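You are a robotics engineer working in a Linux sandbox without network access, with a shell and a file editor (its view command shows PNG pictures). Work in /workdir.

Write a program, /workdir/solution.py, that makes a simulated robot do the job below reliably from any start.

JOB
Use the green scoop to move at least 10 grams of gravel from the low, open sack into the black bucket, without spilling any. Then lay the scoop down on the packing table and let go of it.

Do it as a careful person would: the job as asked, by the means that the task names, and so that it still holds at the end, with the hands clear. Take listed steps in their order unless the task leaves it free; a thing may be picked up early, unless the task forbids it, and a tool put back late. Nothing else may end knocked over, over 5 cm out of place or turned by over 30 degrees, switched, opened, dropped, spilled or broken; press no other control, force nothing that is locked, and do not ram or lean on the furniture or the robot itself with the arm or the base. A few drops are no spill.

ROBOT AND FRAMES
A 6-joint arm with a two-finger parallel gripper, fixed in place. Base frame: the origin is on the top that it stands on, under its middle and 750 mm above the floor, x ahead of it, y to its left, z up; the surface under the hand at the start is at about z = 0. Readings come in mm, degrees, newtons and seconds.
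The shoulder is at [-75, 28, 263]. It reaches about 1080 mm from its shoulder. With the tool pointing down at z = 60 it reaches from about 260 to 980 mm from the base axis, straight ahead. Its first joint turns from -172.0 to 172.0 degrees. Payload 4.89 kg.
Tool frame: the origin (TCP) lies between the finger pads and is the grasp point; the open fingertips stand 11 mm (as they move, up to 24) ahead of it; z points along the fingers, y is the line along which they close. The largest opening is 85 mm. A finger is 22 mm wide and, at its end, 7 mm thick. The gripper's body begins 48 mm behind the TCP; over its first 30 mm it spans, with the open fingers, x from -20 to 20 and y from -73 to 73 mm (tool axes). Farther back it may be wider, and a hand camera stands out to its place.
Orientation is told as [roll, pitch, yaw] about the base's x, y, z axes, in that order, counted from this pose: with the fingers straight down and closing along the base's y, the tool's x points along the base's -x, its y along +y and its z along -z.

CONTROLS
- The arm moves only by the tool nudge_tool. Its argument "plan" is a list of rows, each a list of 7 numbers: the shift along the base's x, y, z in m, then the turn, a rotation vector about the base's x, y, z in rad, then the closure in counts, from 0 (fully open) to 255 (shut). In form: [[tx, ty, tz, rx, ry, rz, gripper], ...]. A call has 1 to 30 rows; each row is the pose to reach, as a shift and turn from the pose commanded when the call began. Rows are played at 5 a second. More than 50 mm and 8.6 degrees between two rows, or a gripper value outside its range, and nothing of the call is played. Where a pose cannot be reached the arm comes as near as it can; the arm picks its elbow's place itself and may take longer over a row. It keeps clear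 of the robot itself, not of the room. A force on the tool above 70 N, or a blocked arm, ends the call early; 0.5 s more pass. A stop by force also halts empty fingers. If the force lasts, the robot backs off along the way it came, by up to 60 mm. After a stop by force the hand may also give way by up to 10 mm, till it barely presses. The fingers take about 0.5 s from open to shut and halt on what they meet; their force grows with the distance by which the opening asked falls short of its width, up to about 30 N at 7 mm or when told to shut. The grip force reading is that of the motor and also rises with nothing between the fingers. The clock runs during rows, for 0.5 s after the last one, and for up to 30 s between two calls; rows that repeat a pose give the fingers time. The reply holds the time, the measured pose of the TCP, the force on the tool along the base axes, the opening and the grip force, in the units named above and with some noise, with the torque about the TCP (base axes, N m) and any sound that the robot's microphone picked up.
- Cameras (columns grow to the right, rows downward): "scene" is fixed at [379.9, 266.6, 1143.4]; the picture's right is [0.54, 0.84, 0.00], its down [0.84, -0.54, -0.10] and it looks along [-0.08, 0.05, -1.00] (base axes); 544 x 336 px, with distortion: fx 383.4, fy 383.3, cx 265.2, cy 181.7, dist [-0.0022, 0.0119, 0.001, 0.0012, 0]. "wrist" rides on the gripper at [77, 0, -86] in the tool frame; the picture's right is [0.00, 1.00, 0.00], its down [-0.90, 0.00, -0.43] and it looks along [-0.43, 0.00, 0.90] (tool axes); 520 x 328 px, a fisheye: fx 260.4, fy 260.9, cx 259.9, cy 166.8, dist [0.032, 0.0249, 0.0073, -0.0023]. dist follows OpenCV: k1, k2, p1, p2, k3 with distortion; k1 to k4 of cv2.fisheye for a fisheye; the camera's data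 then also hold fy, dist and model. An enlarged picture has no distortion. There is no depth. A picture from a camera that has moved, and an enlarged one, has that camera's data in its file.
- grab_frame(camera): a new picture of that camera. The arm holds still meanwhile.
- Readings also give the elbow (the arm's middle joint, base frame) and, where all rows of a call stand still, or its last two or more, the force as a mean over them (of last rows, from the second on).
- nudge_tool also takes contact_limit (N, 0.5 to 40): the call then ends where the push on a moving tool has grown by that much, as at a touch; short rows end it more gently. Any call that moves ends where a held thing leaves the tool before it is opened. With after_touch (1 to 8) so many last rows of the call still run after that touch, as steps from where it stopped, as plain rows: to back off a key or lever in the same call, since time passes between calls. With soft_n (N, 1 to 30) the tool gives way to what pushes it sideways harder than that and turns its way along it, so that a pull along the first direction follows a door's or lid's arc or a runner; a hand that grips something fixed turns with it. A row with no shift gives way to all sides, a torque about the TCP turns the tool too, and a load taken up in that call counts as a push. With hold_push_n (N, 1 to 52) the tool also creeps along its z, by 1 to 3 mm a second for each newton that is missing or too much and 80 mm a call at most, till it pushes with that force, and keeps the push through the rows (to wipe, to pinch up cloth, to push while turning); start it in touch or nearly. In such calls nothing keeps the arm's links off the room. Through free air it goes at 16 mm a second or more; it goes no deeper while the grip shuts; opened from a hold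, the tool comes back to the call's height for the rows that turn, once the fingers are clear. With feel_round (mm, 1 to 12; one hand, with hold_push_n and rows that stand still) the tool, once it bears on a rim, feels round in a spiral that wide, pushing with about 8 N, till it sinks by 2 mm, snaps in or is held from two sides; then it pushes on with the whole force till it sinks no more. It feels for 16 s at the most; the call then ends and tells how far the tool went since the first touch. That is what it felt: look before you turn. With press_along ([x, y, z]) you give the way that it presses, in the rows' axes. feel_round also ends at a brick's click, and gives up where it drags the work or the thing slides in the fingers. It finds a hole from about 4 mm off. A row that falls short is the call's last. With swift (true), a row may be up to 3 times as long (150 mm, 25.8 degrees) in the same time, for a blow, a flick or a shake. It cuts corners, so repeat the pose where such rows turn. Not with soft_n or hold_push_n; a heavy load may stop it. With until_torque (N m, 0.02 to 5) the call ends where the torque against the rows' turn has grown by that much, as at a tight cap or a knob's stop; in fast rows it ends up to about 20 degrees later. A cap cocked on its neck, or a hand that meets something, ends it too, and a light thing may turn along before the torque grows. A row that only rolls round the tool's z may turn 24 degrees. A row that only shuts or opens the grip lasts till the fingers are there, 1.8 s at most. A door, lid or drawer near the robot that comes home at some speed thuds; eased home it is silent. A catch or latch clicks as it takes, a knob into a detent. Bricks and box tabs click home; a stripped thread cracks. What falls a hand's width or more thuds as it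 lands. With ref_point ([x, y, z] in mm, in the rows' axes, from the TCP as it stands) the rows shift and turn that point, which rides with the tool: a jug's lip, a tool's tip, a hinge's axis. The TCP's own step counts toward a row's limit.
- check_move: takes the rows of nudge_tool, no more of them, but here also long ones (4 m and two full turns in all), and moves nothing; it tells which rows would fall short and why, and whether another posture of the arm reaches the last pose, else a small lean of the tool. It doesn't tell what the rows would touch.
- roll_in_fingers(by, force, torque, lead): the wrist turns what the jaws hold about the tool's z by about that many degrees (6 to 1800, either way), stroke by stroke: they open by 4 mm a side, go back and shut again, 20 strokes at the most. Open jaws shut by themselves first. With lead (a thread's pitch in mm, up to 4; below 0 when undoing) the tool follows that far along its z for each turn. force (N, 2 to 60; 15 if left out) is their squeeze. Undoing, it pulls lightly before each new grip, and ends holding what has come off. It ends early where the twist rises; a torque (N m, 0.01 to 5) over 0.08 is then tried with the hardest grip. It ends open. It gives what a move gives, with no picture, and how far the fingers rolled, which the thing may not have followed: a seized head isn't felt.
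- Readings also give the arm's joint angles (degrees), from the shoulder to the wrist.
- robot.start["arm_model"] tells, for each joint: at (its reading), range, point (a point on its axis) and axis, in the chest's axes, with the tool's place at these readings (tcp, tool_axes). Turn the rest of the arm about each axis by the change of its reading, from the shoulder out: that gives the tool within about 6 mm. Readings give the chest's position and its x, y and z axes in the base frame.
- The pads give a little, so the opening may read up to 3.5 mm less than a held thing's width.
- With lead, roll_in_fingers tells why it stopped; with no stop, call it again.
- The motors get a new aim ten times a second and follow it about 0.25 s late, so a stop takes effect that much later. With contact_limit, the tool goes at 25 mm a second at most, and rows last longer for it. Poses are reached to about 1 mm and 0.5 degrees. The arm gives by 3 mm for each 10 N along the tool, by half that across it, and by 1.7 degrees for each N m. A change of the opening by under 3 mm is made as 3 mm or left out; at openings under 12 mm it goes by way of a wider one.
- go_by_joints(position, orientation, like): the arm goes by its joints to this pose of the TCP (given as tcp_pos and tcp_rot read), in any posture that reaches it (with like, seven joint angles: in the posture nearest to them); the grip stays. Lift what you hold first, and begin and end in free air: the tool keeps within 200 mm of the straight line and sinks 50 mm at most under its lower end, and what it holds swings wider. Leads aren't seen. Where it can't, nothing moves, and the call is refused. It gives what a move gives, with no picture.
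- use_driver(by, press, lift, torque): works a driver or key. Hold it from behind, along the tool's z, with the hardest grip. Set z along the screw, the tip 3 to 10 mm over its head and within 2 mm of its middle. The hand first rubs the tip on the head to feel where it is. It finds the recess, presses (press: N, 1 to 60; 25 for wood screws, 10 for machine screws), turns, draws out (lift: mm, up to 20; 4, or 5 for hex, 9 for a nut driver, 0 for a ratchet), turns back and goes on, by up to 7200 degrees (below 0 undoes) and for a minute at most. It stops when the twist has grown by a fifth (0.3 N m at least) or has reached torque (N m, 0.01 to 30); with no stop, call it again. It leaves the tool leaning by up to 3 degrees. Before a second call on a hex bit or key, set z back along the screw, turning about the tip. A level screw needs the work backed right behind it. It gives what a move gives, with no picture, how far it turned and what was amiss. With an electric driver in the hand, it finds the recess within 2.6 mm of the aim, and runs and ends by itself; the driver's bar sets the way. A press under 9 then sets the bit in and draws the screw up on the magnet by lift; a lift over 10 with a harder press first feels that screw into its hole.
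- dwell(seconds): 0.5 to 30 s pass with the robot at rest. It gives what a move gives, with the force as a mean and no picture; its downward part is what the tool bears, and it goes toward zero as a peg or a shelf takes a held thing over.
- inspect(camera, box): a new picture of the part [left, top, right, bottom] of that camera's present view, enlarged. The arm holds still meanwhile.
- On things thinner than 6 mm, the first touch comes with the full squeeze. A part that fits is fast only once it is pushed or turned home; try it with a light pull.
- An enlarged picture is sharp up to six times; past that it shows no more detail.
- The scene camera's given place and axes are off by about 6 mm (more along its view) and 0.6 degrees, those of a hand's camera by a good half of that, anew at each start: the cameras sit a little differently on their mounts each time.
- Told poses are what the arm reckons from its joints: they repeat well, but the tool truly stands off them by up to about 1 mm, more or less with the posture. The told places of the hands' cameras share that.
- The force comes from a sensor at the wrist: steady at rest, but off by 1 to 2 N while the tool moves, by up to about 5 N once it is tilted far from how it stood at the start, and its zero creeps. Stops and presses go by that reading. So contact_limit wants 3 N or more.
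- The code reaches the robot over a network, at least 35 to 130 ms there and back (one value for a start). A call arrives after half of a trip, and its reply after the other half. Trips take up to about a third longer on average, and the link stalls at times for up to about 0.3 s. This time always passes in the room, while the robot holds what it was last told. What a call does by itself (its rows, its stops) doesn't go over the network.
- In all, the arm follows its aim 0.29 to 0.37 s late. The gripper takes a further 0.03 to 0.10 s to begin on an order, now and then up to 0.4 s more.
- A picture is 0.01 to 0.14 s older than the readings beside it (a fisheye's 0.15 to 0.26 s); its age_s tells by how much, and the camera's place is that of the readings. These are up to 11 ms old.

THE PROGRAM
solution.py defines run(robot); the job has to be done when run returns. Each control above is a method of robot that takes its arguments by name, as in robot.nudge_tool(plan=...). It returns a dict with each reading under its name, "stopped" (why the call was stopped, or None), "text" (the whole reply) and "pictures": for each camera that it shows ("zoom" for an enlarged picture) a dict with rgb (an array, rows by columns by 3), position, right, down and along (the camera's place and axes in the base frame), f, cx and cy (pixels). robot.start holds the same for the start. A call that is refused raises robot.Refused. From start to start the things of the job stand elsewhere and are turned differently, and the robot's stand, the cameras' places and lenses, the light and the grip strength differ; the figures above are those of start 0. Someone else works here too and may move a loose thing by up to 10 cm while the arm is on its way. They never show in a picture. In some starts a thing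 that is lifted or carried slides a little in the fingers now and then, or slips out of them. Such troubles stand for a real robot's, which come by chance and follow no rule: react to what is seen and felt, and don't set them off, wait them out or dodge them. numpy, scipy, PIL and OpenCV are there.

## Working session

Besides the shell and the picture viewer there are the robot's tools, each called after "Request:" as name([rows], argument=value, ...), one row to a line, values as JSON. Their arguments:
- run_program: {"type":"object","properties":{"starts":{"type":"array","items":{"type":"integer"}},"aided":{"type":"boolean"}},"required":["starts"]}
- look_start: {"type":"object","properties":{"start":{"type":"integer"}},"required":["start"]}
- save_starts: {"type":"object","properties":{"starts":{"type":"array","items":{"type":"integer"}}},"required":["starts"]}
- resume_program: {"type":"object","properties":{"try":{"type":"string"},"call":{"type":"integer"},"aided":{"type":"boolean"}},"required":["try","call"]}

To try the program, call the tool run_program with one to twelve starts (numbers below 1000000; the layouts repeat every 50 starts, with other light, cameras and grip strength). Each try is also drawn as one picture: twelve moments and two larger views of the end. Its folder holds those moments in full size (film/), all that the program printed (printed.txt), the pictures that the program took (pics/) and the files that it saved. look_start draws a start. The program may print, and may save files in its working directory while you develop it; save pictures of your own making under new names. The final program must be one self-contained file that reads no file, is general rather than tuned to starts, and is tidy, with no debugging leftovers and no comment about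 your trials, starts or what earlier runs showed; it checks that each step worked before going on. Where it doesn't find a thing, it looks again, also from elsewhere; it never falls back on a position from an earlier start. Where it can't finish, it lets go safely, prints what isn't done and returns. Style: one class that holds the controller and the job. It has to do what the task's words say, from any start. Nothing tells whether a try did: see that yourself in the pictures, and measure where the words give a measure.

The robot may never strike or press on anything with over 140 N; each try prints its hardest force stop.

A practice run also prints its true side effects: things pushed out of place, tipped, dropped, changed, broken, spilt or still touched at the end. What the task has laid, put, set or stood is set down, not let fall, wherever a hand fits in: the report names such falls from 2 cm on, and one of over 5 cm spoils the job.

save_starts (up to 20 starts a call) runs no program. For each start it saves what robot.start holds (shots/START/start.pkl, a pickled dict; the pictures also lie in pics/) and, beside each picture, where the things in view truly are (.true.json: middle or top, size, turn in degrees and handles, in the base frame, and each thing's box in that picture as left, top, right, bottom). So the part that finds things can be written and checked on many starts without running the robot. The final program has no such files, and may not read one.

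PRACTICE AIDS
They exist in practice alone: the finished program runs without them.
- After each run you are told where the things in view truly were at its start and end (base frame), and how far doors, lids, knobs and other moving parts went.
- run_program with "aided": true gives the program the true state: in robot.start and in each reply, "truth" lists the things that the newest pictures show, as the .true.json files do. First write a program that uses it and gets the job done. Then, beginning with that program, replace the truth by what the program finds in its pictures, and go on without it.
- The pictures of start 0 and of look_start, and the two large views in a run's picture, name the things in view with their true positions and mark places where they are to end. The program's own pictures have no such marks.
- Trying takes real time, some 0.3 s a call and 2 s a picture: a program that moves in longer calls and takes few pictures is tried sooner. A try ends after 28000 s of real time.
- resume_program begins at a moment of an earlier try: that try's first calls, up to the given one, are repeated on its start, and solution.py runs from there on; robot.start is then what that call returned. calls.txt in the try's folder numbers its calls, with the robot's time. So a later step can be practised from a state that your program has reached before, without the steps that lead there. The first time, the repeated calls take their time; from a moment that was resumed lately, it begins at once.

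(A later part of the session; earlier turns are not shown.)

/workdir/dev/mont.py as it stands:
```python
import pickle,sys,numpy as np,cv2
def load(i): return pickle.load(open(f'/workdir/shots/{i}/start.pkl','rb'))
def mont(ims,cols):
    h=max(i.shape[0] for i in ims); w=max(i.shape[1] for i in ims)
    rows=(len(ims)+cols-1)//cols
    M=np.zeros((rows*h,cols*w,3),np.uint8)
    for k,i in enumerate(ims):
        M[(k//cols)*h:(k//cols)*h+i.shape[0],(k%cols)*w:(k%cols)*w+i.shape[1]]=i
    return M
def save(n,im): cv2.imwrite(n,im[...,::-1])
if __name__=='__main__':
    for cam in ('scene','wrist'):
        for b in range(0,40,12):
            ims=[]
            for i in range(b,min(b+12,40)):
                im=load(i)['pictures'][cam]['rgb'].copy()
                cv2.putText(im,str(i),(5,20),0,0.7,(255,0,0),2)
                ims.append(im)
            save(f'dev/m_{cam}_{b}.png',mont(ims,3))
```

View /workdir/dev/m_scene_0.png

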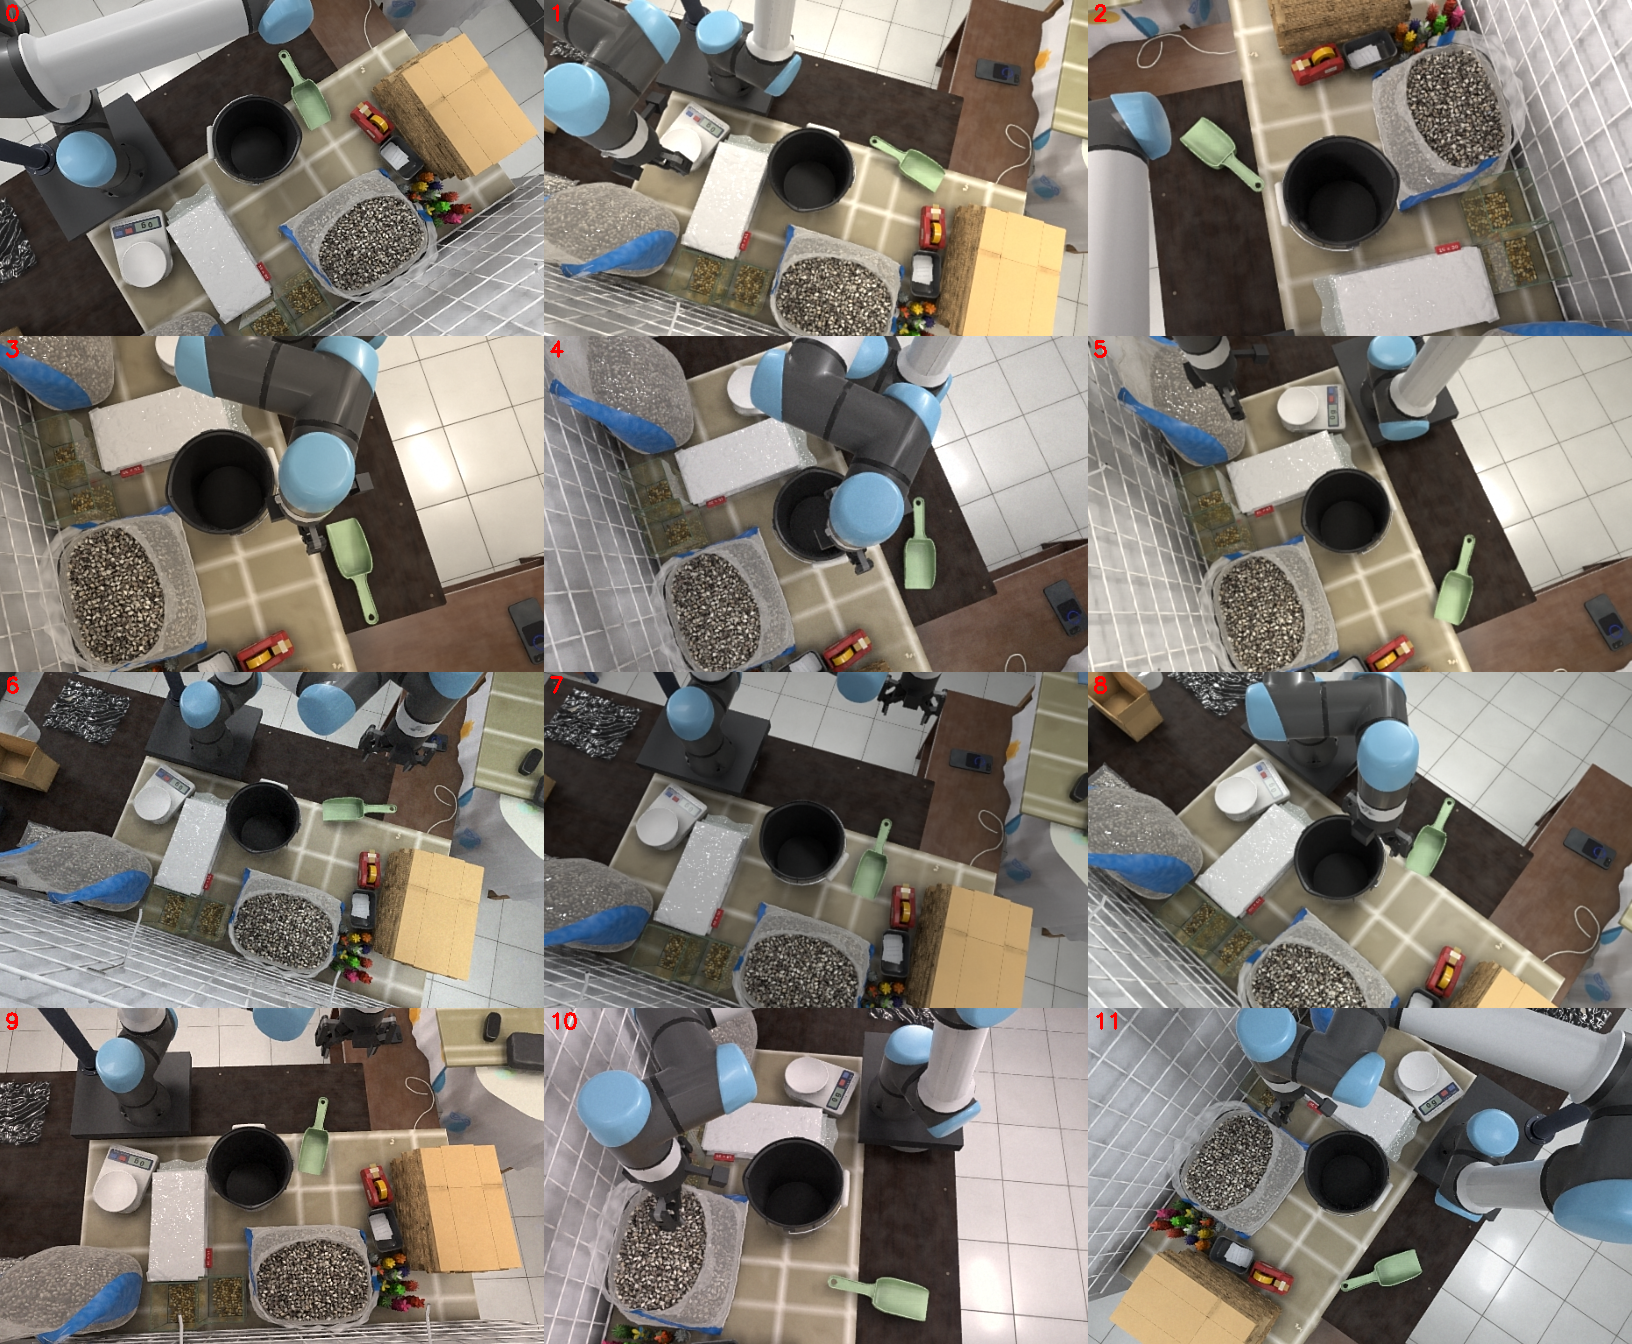

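View /workdir/dev/m_scene_24.png

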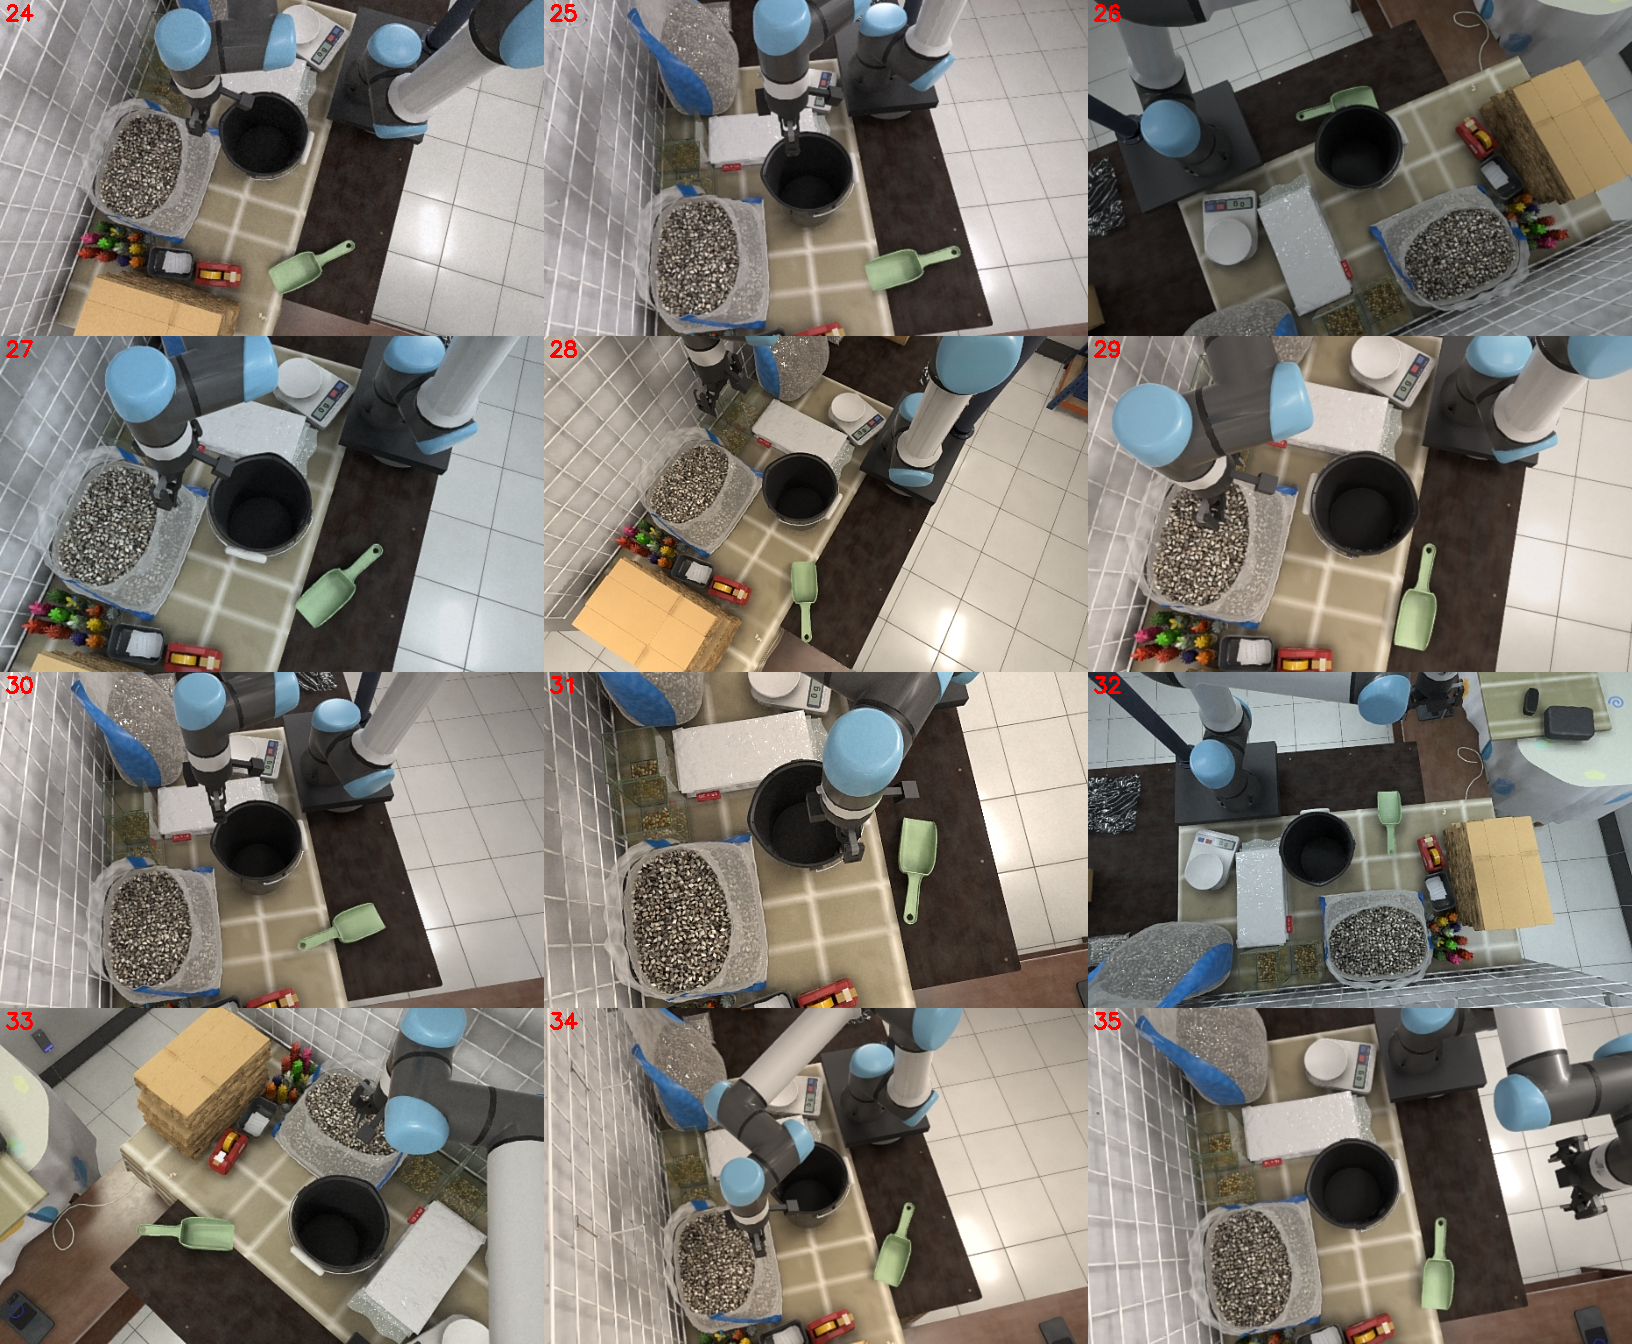

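View /workdir/dev/m_scene_36.png

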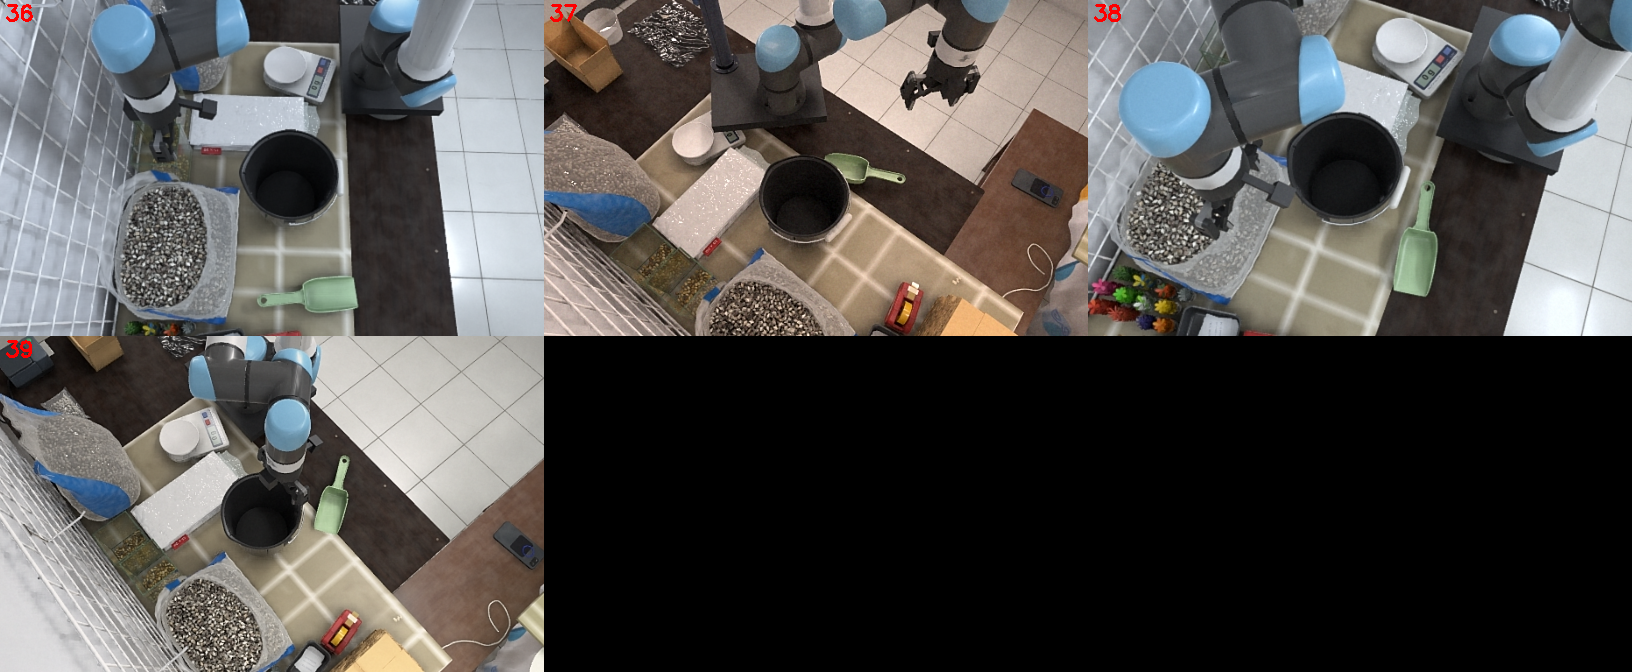

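View /workdir/dev/m_wrist_0.png

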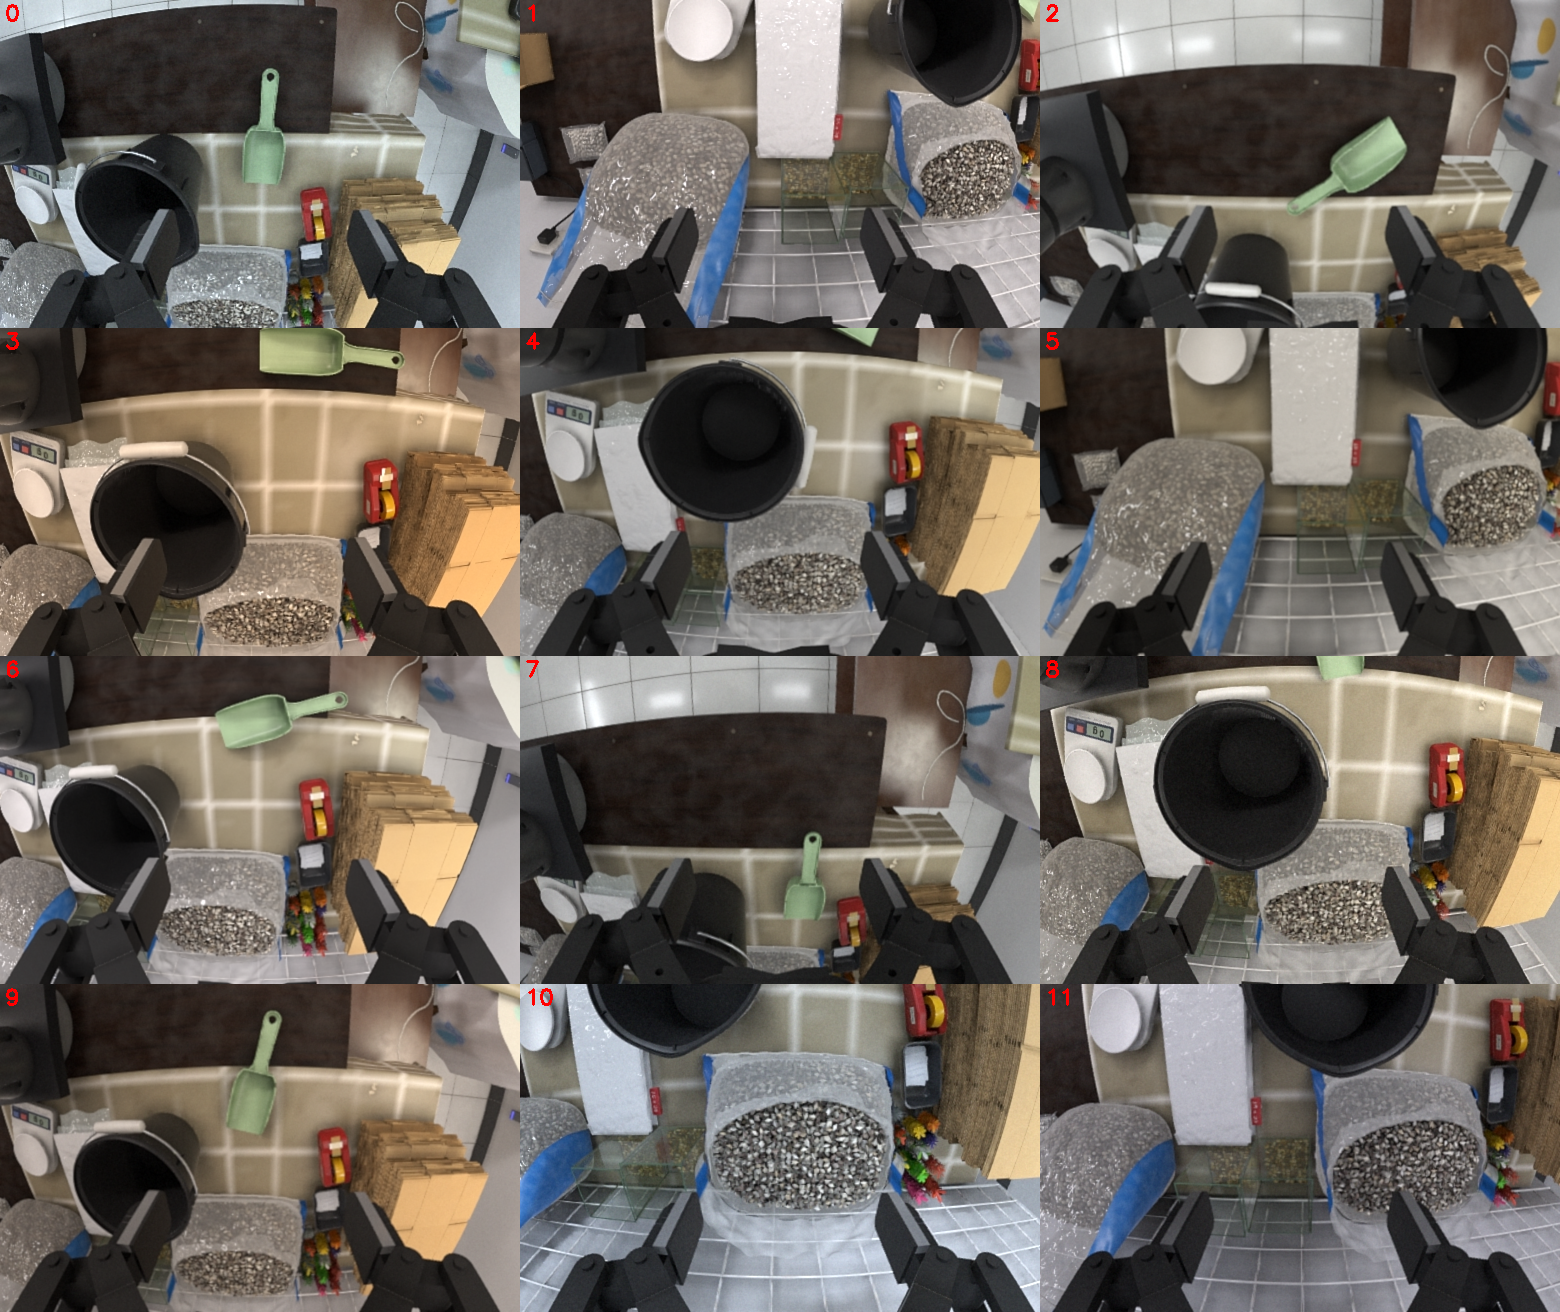

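```bash
cd /workdir && cat > dev/base.py <<'E'
import pickle
import numpy as np, cv2
from scipy.spatial.transform import Rotation as Rot
R0=np.diag([-1.,1.,-1.])
def rpy2R(r): return Rot.from_euler('xyz',r,degrees=True).as_matrix()@R0
def toolR(heading,tilt):
    """tool x (camera side) faces heading; tilt>0 points fingers toward heading"""
    return Rot.from_euler('z',heading,degrees=True).as_matrix()@Rot.from_euler('y',-tilt,degrees=True).as_matrix()@np.diag([1.,-1.,-1.])
class Arm:
    def __init__(s,robot):
        s.r=robot; s.last=robot.start; s.grip=0 if robot.start['opening']>80 else 255
        s.p=np.array(s.last['tcp_pos'],float); s.R=rpy2R(s.last['tcp_rot']); s.log=[]
    def rows(s,poses,step=40,ang=7,grip=None):
        rows=[];p0,Ra=s.p,s.R
        g=s.grip if grip is None else grip
        for p,R in poses:
            p=np.array(p,float); rv=Rot.from_matrix(R@Ra.T).as_rotvec()
            n=max(1,int(np.ceil(max(np.linalg.norm(p-p0)/step,np.degrees(np.linalg.norm(rv))/ang))))
            for k in range(1,n+1):
                rows.append((p0+(p-p0)*k/n,Rot.from_rotvec(rv*k/n).as_matrix()@Ra))
            p0,Ra=p,R
        return rows,g
    def path(s,poses,step=40,ang=7,grip=None,**kw):
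        rows,g=s.rows(poses,step,ang,grip); s.grip=g
        for i in range(0,len(rows),30):
            ch=rows[i:i+30]
            plan=[[*((p-s.p)/1000),*Rot.from_matrix(R@s.R.T).as_rotvec(),g] for p,R in ch]
            s.last=s.r.nudge_tool(plan=[[float(v) for v in r] for r in plan],**kw)
            if s.last['stopped']:
                print('STOP',s.last['text'])
                s.p=np.array(s.last['tcp_pos'],float); s.R=rpy2R(s.last['tcp_rot']); return False
            s.p,s.R=ch[-1]
        return True
    def go(s,p,R=None,**kw): return s.path([(p,s.R if R is None else R)],**kw)
    def pic(s,cam,name):
        r=s.r.grab_frame(camera=cam); s.log.append((name,r)); return r
    def zoom(s,cam,box,name):
        r=s.r.inspect(camera=cam,box=[int(b) for b in box]); s.log.append((name,r)); return r
    def dump(s): pickle.dump(s.log,open('log.pkl','wb'))
    def look(s,target,dist,heading,tilt):
        R=toolR(heading,tilt); d=R@np.array([-.43,0,.903])
        return np.array(target)-d*dist-R@np.array([77,0,-86.]),R
E
cat dev/base.py > solution.py; cat >> solution.py <<'E'
def run(robot):
    a=Arm(robot)
    T={t['name']:t for t in robot.start['truth']} if isinstance(robot.start['truth'],list) else robot.start['truth']
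    print(T)
    a.zoom('scene',[270,160,440,300],'z_sack')
    a.zoom('scene',[260,45,350,135],'z_scoop')
    sc=np.array([116,569,21.])
    p,R=a.look(sc,280,180,25); a.go(p,R); print(a.last['text']); print(a.last.keys()); a.pic('wrist','scoop_top')
    a.zoom('wrist',[160,30,360,300],'scoop_topz')
    p,R=a.look(sc,300,180,0); a.go(p,R); a.pic('wrist','scoop_back')
    p,R=a.look(sc,300,180,55); a.go(p,R); a.pic('wrist','scoop_front')
    a.go([116,569,350],toolR(180,0))
    a.go([116,569,350],toolR(270,0))
    p,R=a.look(sc,260,270,25);a.go(p,R); a.pic('wrist','scoop_top2')
    p,R=a.look(sc,260,270,-10);a.go(p,R); a.pic('wrist','scoop_side1')
    p,R=a.look(sc,280,270,70);a.go(p,R); a.pic('wrist','scoop_side2')
    a.go([116,569,400],toolR(270,0))
    a.go([300,500,400],toolR(180,0))
    sk=np.array([600,464,110.])
    for k,(dy,d,t) in enumerate([(0,330,25),(-60,330,25),(60,330,25),(0,300,0),(-60,300,0),(60,300,0),(0,220,15),(-50,220,15),(50,220,15),(0,330,-25)]):
        p,R=a.look(sk+[0,dy,0],d,180,t)
        if k==0: p,R=a.look(sk+[-60,dy,0],d,180,10)
        if k in(1,2): p,R=a.look(sk+[-60,dy,0],d,180,10)
        print(k,p); a.go(p,R); a.pic('wrist',f'sack{k}'); print(a.last['tcp_pos'],a.last['tcp_rot'],a.last['joint angles'])
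    a.pic('scene','scene_end')
    a.dump()
E
```

```text
(no output)
```

Request:
run_program(starts=[0], aided=true)

```text
start 0: the program ran to its end; ended at 43 s after 40 calls; force stops 0; side effects: none; picture: runs/004_start0/film.png
truly, at the start (base frame, mm): plastic scoop middle [116.0, 569.0, 21.0], turned -4.0 degrees; open gravel sack middle [566.0, 464.0, 68.0], turned -90.0 degrees; bucket middle [206.0, 353.0, 105.0], turned -28.0 degrees; packing table top top [294.0, -17.0, 0.0], turned -90.0 degrees; bucket handle middle [156.0, 260.0, 184.0], turned to 93.0 degrees (shut 93.0, open -93.0); right near flap middle [320.0, 786.0, 200.0], turned to 0.1 degrees (shut 90.0, open 0.0)
truly, at the end (base frame, mm): plastic scoop middle [116.0, 569.0, 21.0], turned -4.0 degrees; open gravel sack middle [566.0, 464.0, 68.0], turned -90.0 degrees; bucket middle [206.0, 353.0, 105.0], turned -28.0 degrees; packing table top top [294.0, -17.0, 0.0], turned -90.0 degrees; sack collar middle [659.0, 464.0, 166.0], its own corners [[567.0, 616.0, 131.0], [566.0, 314.0, 131.0], [694.0, 382.0, 226.0], [692.0, 564.0, 211.0]], 18% lying open; small glass tank middle [628.0, 228.0, 83.0], turned -90.0 degrees; bucket handle middle [156.0, 260.0, 184.0], turned to 93.0 degrees (shut 93.0, open -93.0); plastic fern middle [535.0, 651.0, 21.0], turned -90.0 degrees; right upper flap middle [482.0, 788.0, 200.0], turned to 0.4 degrees (shut 90.0, open 0.0); tape roll middle [337.0, 694.0, 46.0], turned to -0.0 degrees (shut 0.0, open 360.0); variegated plastic plant middle [572.0, 659.0, 34.0], turned -90.0 degrees; right far flap middle [528.0, 788.0, 197.0], turned to 0.0 degrees (shut 90.0, open 0.0); right lower flap middle [366.0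, 787.0, 197.0], turned to 0.0 degrees (shut 90.0, open 0.0); small plastic tub middle [455.0, 698.0, 19.0], turned -80.0 degrees; paper slip middle [436.0, 694.0, 5.0], its own corners [[400.0, 710.0, 5.0], [415.0, 661.0, 5.0], [472.0, 678.0, 5.0], [457.0, 728.0, 4.0]], 100% lying open; paper slip middle [447.0, 696.0, 6.0], its own corners [[410.0, 711.0, 6.0], [427.0, 662.0, 5.0], [483.0, 681.0, 5.0], [467.0, 730.0, 5.0]], 100% lying open
truly, parts that move: bucket handle turns from 93 (shut) to -93 (open) degrees: 93 at the start, 93 to 93 on the way, 93 at the end; right near flap turns from 90 (shut) to 0 (open) degrees: 0.1 at the start, 0.1 to 0.1 on the way, 0.1 at the end; tape roll turns from 0 (shut) to 360 (open) degrees: -0 at the start, -0 to -0 on the way, -0 at the end; right lower flap turns from 90 (shut) to 0 (open) degrees: 0 at the start, 0 to 0 on the way, 0 at the end; box near wall turns from 0 (shut) to 90 (open) degrees: -0 at the start, -0 to -0 on the way, -0 at the end; left near flap turns from 90 (shut) to 0 (open) degrees: 0.1 at the start, 0.1 to 0.1 on the way, 0.1 at the end; right upper flap turns from 90 (shut) to 0 (open) degrees: 0.4 at the start, 0.4 to 0.4 on the way, 0.4 at the end; right far flap turns from 90 (shut) to 0 (open) degrees: 0 at the start, 0 to 0 on the way, 0 at the end
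0, 217.0, 210.0], 'yaw': -28.0, 'tilt': 0, 'foot_top_z': [0.0, 210.0]}, 'packing table top': {'name': 'packing table top', 'top': [294.0, -17.0, 0.0], 'size': [1425.0, 828.0], 'yaw': -90.0}, 'bucket handle': {'name': 'bucket handle', 'centre': [156.0, 260.0, 184.0], 'handles': [[151.0, 251.0, 184.0]], 'moves': 'turns', 'axis': [0.88, -0.48, 0.0], 'pivot': [206.0, 353.0, 190.0], 'now': 93.0, 'shut_open': [93.0, -93.0]}, 'right near flap': {'name': 'right near flap', 'centre': [320.0, 786.0, 200.0], 'handles': [[320.0, 765.0, 200.0]], 'moves': 'turns', 'axis': [1.0, 0.01, 0.0], 'pivot': [320.0, 813.0, 202.0], 'now': 0.1, 'shut_open': [90.0, 0.0]}}
t: 2.5
tcp_pos: [147.2, 569.0, 190.2]
tcp_rot: [-0.1, 25.3, -0.1]
wrist_force: [0.0, 1.1, 1.8]
wrist_torque: [-0.16, -0.11, 0.05]
opening: 85.1
grasp_force: 0.1
joint angles: [58.6, 22.8, 0.0, 101.6, 110.5, 68.6, 56.0]
elbow: [140.0, 145.0, 654.8]
joints allow a turn about the tool's z of: [120.0, -230.0]
chest position: [-0.1, 0.2, 263.2]
chest axes: [[1.0, -0.0001, 0.0], [0.0001, 1.0, 0.0], [0.0, 0.0, 1.0]]
dict_keys(['stopped', 'text', 't', 'tcp_pos', 'tcp_rot', 'wrist_force', 'wrist_torque', 'opening', 'grasp_force', 'joint angles', 'elbow', "joints allow a turn about the tool's z of", 'chest position', 'chest axes', 'truth', 'pictures'])
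0 [512.89765401 464.         330.03916229]
[512.3, 429.0, 337.0] [-0.1, -3.6, 0.1] [31.9, 16.2, 0.0, 88.3, 107.5, 91.9, 31.7]
1 [512.89765401 404.         330.03916229]
[512.4, 369.4, 337.1] [0.1, -3.6, 0.1] [26.6, 10.8, 0.0, 95.1, 109.1, 91.5, 26.4]
2 [512.89765401 524.         330.03916229]
[512.7, 489.1, 337.3] [0.0, -3.6, 0.1] [36.4, 22.1, 0.0, 80.2, 105.1, 92.2, 36.2]
3 [548.  464.  294.9]
[547.9, 429.0, 301.9] [0.1, -13.5, 0.1] [32.1, 18.2, 0.0, 94.2, 124.0, 97.1, 31.3]
4 [548.  404.  294.9]
[548.2, 368.9, 301.7] [0.1, -13.7, 0.1] [26.9, 13.1, 0.0, 101.3, 126.6, 96.0, 26.1]
5 [548.  524.  294.9]
[548.0, 489.1, 301.7] [-0.2, -13.6, 0.1] [36.8, 23.9, 0.0, 86.1, 120.8, 98.3, 35.9]
6 [612.15825908 464.         223.37641878]
[613.0, 429.1, 230.3] [0.1, 1.7, 0.2] [26.5, 32.6, 0.0, 79.4, 110.5, 89.2, 26.3]
7 [612.15825908 414.         223.37641878]
[612.7, 379.3, 230.2] [0.1, 1.6, 0.2] [22.7, 28.8, 0.0, 85.4, 112.8, 89.3, 22.5]
8 [612.15825908 514.         223.37641878]
[612.2, 479.1, 230.1] [-0.1, 1.6, 0.2] [30.2, 36.7, 0.0, 72.5, 107.8, 89.3, 30.0]
9 [451.58977931 464.         274.70026259]
[451.2, 428.8, 281.9] [0.1, -38.6, -0.2] [44.9, 12.2, 0.0, 118.7, 160.3, 116.2, 38.1]
```

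```bash
cd /workdir && ls runs/004_start0 runs/004_start0/pics | head -80; cut -c1-220 runs/004_start0/calls.txt | head -50; python3 - <<'E'
import pickle,sys
sys.path.insert(0,'dev')
from mont import *
L=pickle.load(open('runs/004_start0/log.pkl','rb'))
for n,r in L:
    print(n,r.get('tcp_pos'),r.get('tcp_rot'),{k:(v['rgb'].shape,v['f']) for k,v in r['pictures'].items()})
print({k:v for k,v in L[0][1]['pictures']['zoom'].items() if k!='rgb'})
print(L[0][1]['text'])
ims=[list(r['pictures'].values())[0]['rgb'] for n,r in L]
save('dev/a.png',mont([ims[i] for i in (2,4,5,6,7,8)],3))
save('dev/b.png',mont([ims[i] for i in (9,12,15,16,17,18)],3))
save('dev/c.png',mont([ims[i] for i in (0,3)],2))
E
```

```text
runs/004_start0:
calls.txt
film
film.png
log.pkl
pics
printed.txt
solution.py

runs/004_start0/pics:
000_scene.json
000_scene.png
000_wrist.json
000_wrist.png
001_zoom.json
001_zoom.png
002_zoom.json
002_zoom.png
004_wrist.json
004_wrist.png
005_zoom.json
005_zoom.png
007_wrist.json
007_wrist.png
010_wrist.json
010_wrist.png
015_wrist.json
015_wrist.png
017_wrist.json
017_wrist.png
020_wrist.json
020_wrist.png
025_wrist.json
025_wrist.png
027_wrist.json
027_wrist.png
030_wrist.json
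030_wrist.png
032_wrist.json
032_wrist.png
034_wrist.json
034_wrist.png
036_wrist.json
036_wrist.png
039_wrist.json
039_wrist.png
041_wrist.json
041_wrist.png
043_wrist.json
043_wrist.png
045_wrist.json
045_wrist.png
046_scene.json
046_scene.png
1 0.1 s inspect
2 0.2 s inspect
3 2.5 s nudge_tool
4 2.6 s grab_frame
5 2.7 s inspect
6 4.2 s nudge_tool
7 4.3 s grab_frame
8 6.8 s nudge_tool
9 6.9 s grab_frame
10 9.2 s nudge_tool
11 12.6 s nudge_tool
12 14.3 s nudge_tool
13 14.4 s grab_frame
14 16.4 s nudge_tool
15 16.4 s grab_frame
16 19.5 s nudge_tool
17 19.6 s grab_frame
18 22.7 s nudge_tool
19 26.0 s nudge_tool
20 28.9 s nudge_tool
21 29.0 s grab_frame
22 30.1 s nudge_tool
23 30.2 s grab_frame
24 32.5 s nudge_tool
25 32.6 s grab_frame
26 33.8 s nudge_tool
27 33.9 s grab_frame
28 35.0 s nudge_tool
29 35.1 s grab_frame
30 36.5 s nudge_tool
31 36.5 s grab_frame
32 37.9 s nudge_tool
33 38.0 s grab_frame
34 39.1 s nudge_tool
35 39.2 s grab_frame
36 40.6 s nudge_tool
37 40.7 s grab_frame
38 42.6 s nudge_tool
39 42.7 s grab_frame
40 42.8 s grab_frame
z_sack None None {'zoom': ((333, 544, 3), 911.8)}
z_scoop None None {'zoom': ((333, 544, 3), 1415.1)}
scoop_top None None {'wrist': ((328, 520, 3), 260.4)}
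scoop_topz None None {'zoom': ((520, 520, 3), 440.7)}
scoop_back None None {'wrist': ((328, 520, 3), 260.4)}
scoop_front None None {'wrist': ((328, 520, 3), 260.4)}
scoop_top2 None None {'wrist': ((328, 520, 3), 260.4)}
scoop_side1 None None {'wrist': ((328, 520, 3), 260.4)}
scoop_side2 None None {'wrist': ((328, 520, 3), 260.4)}
sack0 None None {'wrist': ((328, 520, 3), 260.4)}
sack1 None None {'wrist': ((328, 520, 3), 260.4)}
sack2 None None {'wrist': ((328, 520, 3), 260.4)}
sack3 None None {'wrist': ((328, 520, 3), 260.4)}
sack4 None None {'wrist': ((328, 520, 3), 260.4)}
sack5 None None {'wrist': ((328, 520, 3), 260.4)}
sack6 None None {'wrist': ((328, 520, 3), 260.4)}
sack7 None None {'wrist': ((328, 520, 3), 260.4)}
sack8 None None {'wrist': ((328, 520, 3), 260.4)}
sack9 None None {'wrist': ((328, 520, 3), 260.4)}
scene_end None None {'scene': ((336, 544, 3), 383.4)}
{'position': array([ 379.9,  266.6, 1143.4]), 'right': array([0.5417, 0.8406, 0.    ]), 'down': array([ 0.8366, -0.5392, -0.0971]), 'along': array([-0.0816,  0.0526, -0.9953]), 'f': 911.8, 'cx': 58.9, 'cy': 51.6, 'age_s': 0.088}
2.38 times; it has an f, cx and cy of its own
```

View /workdir/dev/a.png

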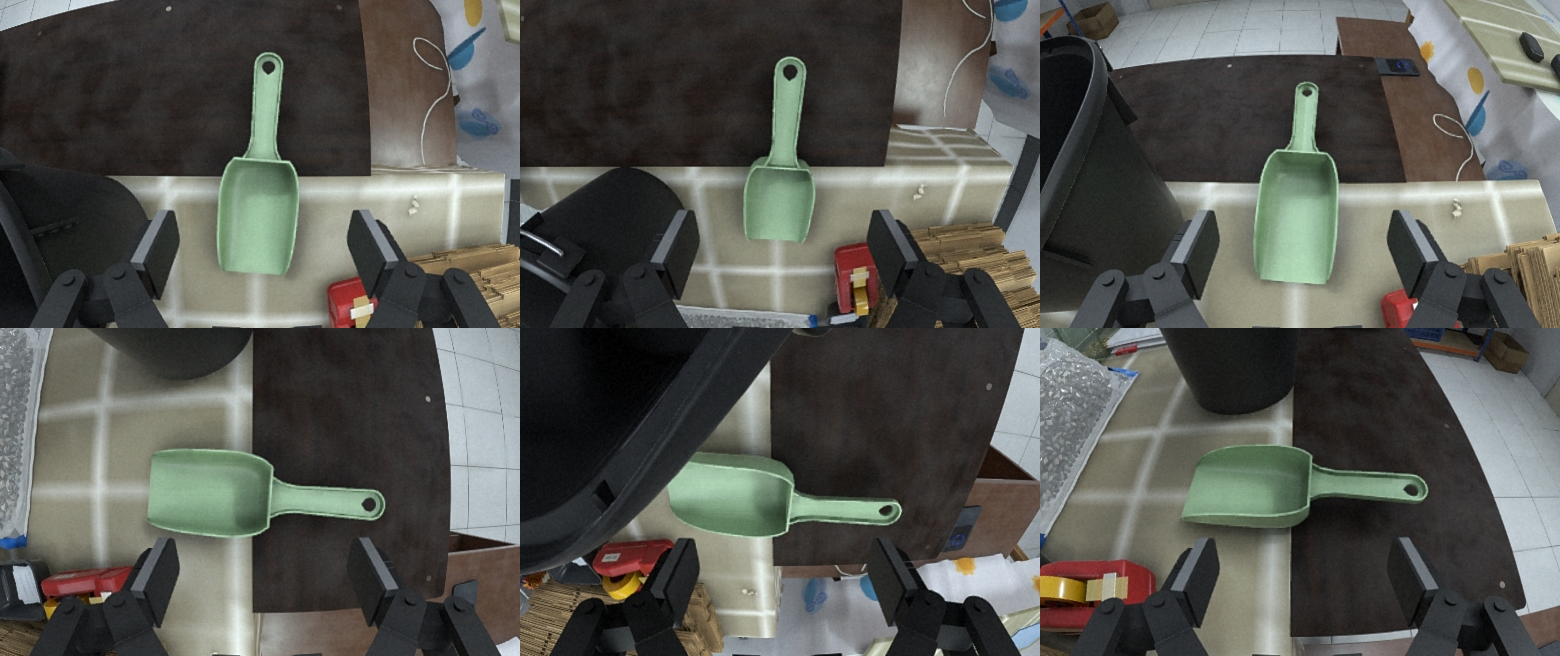

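View /workdir/dev/b.png

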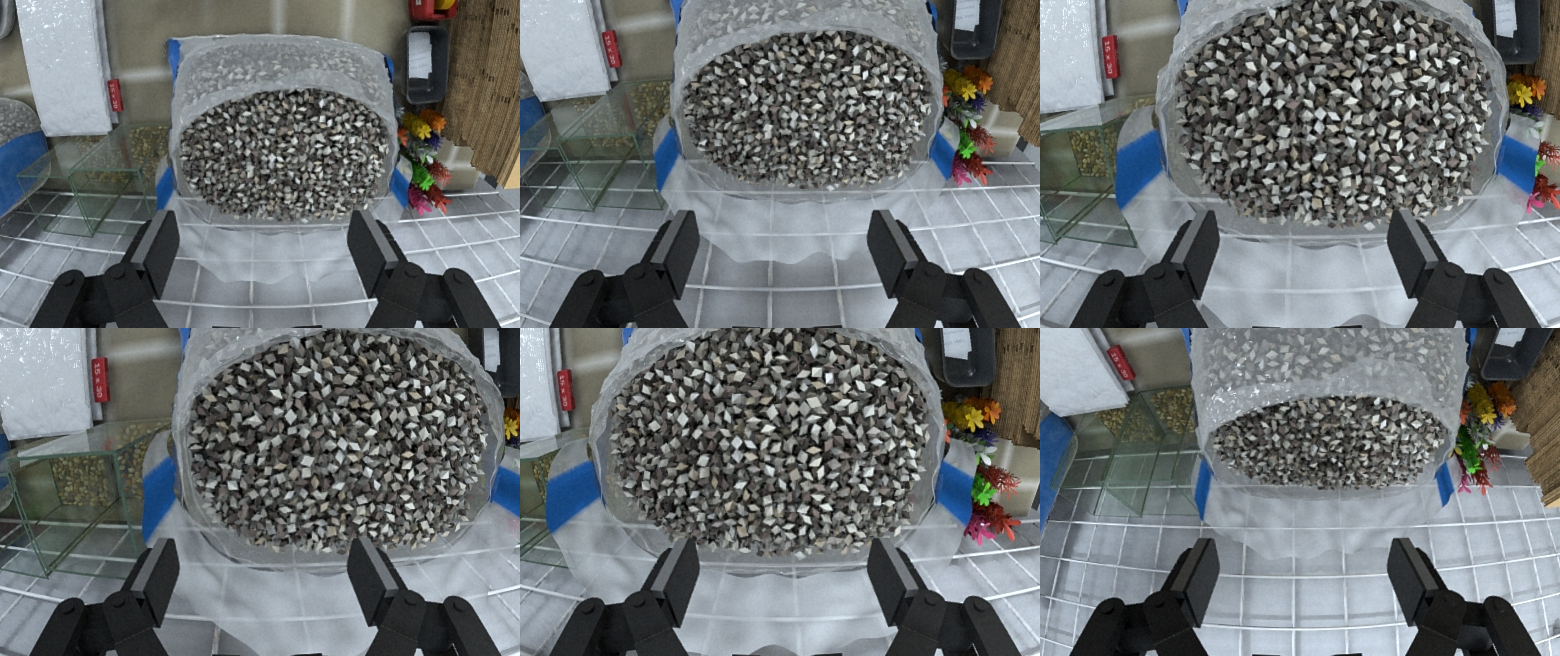

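View /workdir/dev/c.png

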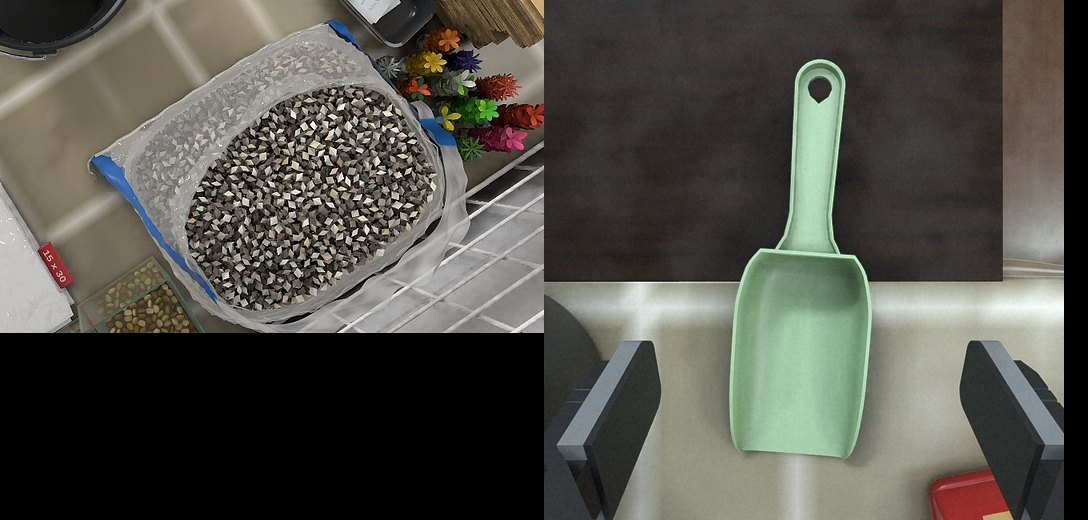

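```bash
cd /workdir && cat > dev/cam.py <<'E'
import numpy as np,cv2
class Cam:
    def __init__(s,p):
        s.rgb=p['rgb']; s.o=np.array(p['position'],float)
        A=np.array([p['right'],p['down'],p['along']],float)
        u,_,vt=np.linalg.svd(A); s.A=u@vt
        s.f=np.array([p['f'],p.get('fy',p['f'])]); s.c=np.array([p['cx'],p['cy']])
        s.d=np.array(p.get('dist',[0]*5),float); s.fish=p.get('model')=='fisheye'
    def proj(s,P):
        q=(np.asarray(P,float)-s.o)@s.A.T
        if s.fish:
            r=np.hypot(q[...,0],q[...,1]); t=np.arctan2(r,q[...,2]); t2=t*t;k=s.d
            td=t*(1+t2*(k[0]+t2*(k[1]+t2*(k[2]+t2*k[3]))))
            xy=q[...,:2]*(td/np.maximum(r,1e-9))[...,None]
        else:
            x,y=q[...,0]/q[...,2],q[...,1]/q[...,2];k1,k2,p1,p2,k3=s.d;r2=x*x+y*y
            g=1+r2*(k1+r2*(k2+r2*k3))
            xy=np.stack([x*g+2*p1*x*y+p2*(r2+2*x*x),y*g+p1*(r2+2*y*y)+2*p2*x*y],-1)
        return xy*s.f+s.c
    def ray(s,uv):
        uv=np.asarray(uv,float); xy=((uv-s.c)/s.f).reshape(-1,2)
        if s.fish:
            td=np.hypot(*xy.T); t=td.copy();k=s.d
            for _ in range(12):
                t2=t*t; t=td/(1+t2*(k[0]+t2*(k[1]+t2*(k[2]+t2*k[3]))))
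            q=np.c_[xy*(np.sin(t)/np.maximum(td,1e-9))[:,None],np.cos(t)]
        else:
            xy=cv2.undistortPoints(xy[:,None],np.eye(3),s.d)[:,0]; q=np.c_[xy,np.ones(len(xy))]
        q=q@s.A; q/=np.linalg.norm(q,axis=1)[:,None]
        return q.reshape(uv.shape[:-1]+(3,))
    def hit(s,uv,z):
        r=s.ray(uv); return s.o+r*((z-s.o[2])/r[...,2])[...,None]
    def warp(s,P,im=None):
        uv=s.proj(P).astype(np.float32)
        return cv2.remap(s.rgb if im is None else im,uv[...,0],uv[...,1],cv2.INTER_LINEAR)
def tri(cams,uvs):
    A=np.zeros((3,3));b=np.zeros(3)
    for c,uv in zip(cams,uvs):
        r=c.ray(uv);M=np.eye(3)-np.outer(r,r);A+=M;b+=M@c.o
    return np.linalg.solve(A,b)
E
python3 - <<'E'
import pickle,sys
sys.path.insert(0,'dev')
from mont import *; from cam import *
import matplotlib; matplotlib.use('Agg'); import matplotlib.pyplot as plt
E
python3 - <<'E'
import pickle,sys
sys.path.insert(0,'dev')
from mont import *; from cam import *
L=dict(pickle.load(open('runs/004_start0/log.pkl','rb')))
C={n:Cam(list(r['pictures'].values())[0]) for n,r in L.items()}
cs=[C[f'sack{k}'] for k in range(9)]
xs=np.arange(400,760,1.);ys=np.arange(260,670,1.)
X,Y=np.meshgrid(xs,ys,indexing='ij')
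zs=np.arange(0,200,2.);S=[]
for z in zs:
    P=np.stack([X,Y,X*0+z],-1); W=[];V=[]
    for c in cs:
        g=c.warp(P,c.rgb.mean(2).astype(np.float32)); V.append(g>0)
        g=g-cv2.GaussianBlur(g,(0,0),4); g/=np.sqrt(cv2.GaussianBlur(g*g,(0,0),4)+4); W.append(g*V[-1])
    W=np.array(W);n=np.sum(V,0)
    S.append(cv2.GaussianBlur(((W.sum(0)**2-(W*W).sum(0))/np.maximum(n*(n-1),1)).astype(np.float32),(0,0),4))
S=np.array(S);H=zs[S.argmax(0)]
np.set_printoptions(linewidth=250)
print(ys[::20].astype(int))
for i in range(0,len(xs),15): print(int(xs[i]),H[i,::20].astype(int))
col=cv2.applyColorMap(np.clip((H-60)*2.5,0,255).astype(np.uint8),cv2.COLORMAP_JET)[...,::-1]
o=cs[0].warp(np.stack([X,Y,H],-1))
save('dev/a.png',cv2.resize(mont([col,o],2),None,fx=1.5,fy=1.5))
E
```

```text
[260 280 300 320 340 360 380 400 420 440 460 480 500 520 540 560 580 600 620 640 660]
400 [188  16  44  88  18 134 150 182 196   0   0 196 146 198  16   4   0  94   8  14  82]
415 [  2  24 180   4 138 158 156  22 196   0   0 158 198 144 136   4   0  40 180 164  28]
430 [114   0   4   2   4  90   4   6  92   0 156   0  10   0   2   0   0 178 176  32  30]
445 [ 0  2  4 20 18 16 16 38 10 14 14 10 12 10 24 12  6 14  0 84 34]
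460 [ 0  6 28 14 14 10 46 50 10 68 64 66 42 52 38 40 40 46 16 16 36]
475 [ 82 100 106 104  52  56  82  88  88  94  96 102 102  86  86  64  60  66  44 188  36]
490 [  4  84  84  60  62  78  96  96 100 138 114 112 134 136 130 106  90  84  64  46 194]
505 [ 10  12  40 160  86  94 132 104 102 106 108 112 108 112 110 104 104 102  66  46 180]
520 [198 182  60  86  98 118 106 106 110 114 114 118 120 118 116 116 136 126  84 196  44]
535 [ 98  88  66 120 120 106 108 116 112 118 110 118 120 122 122 116 110 128 110 148  44]
550 [ 52  56  62 122 110 108 110 114 114 112 114 114 126 122 122 120 120 116 108 198 196]
565 [178 176  68 126 102 112 120 120 116 118 120 114 126 124 122 124 120 116 122 114 116]
580 [170 168 168 128 112 114 118 118 120 120 122 118 126 122 128 126 122 114 128 122  74]
595 [190 162 120 128 108 116 120 124 124 120 120 120 118 124 124 120 120 116 128 136 162]
610 [ 46 178 116 130 106 116 122 120 120 118 118 124 122 130 120 120 124 118 134 172 100]
625 [168 188 138 166 112 116 120 118 120 118 118 118 118 124 128 130 120 112 152 198 198]
640 [ 32 142 178 146 112 118 114 118 118 120 120 122 120 124 124 124 116 120 126 180 100]
655 [118 196 126 136 108 114 112 118 120 118 116 120 122 126 126 122 126 110 124  96  56]
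670 [178 178  98 128 170 104 120 112 112 118 118 122 116 120 120 122 120 124  96 104  16]
685 [166 162 128 184 158 184 140 110 112 116 120 118 120 114 120 114 150 120  64 192 198]
700 [184  38  48 116 116 114 126 116 116 136 134 190 108 116 130 114 114 118 116 114 184]
715 [ 28  26  30 102 102 102 102 102 102 102 102 102 102 100 100 102 106 100 100 102 100]
730 [ 10   8  86  86 186  88  88  88 120  86  86  86  90  86  88  90  84  86  86  86  86]
745 [  0  82 192 198  70 152  74  56 150  58 152  70 146  76  68  70  72   8  14  70  46]Traceback (most recent call last):
  File "<stdin>", line 4, in <module>
ModuleNotFoundError: No module named 'matplotlib'
```

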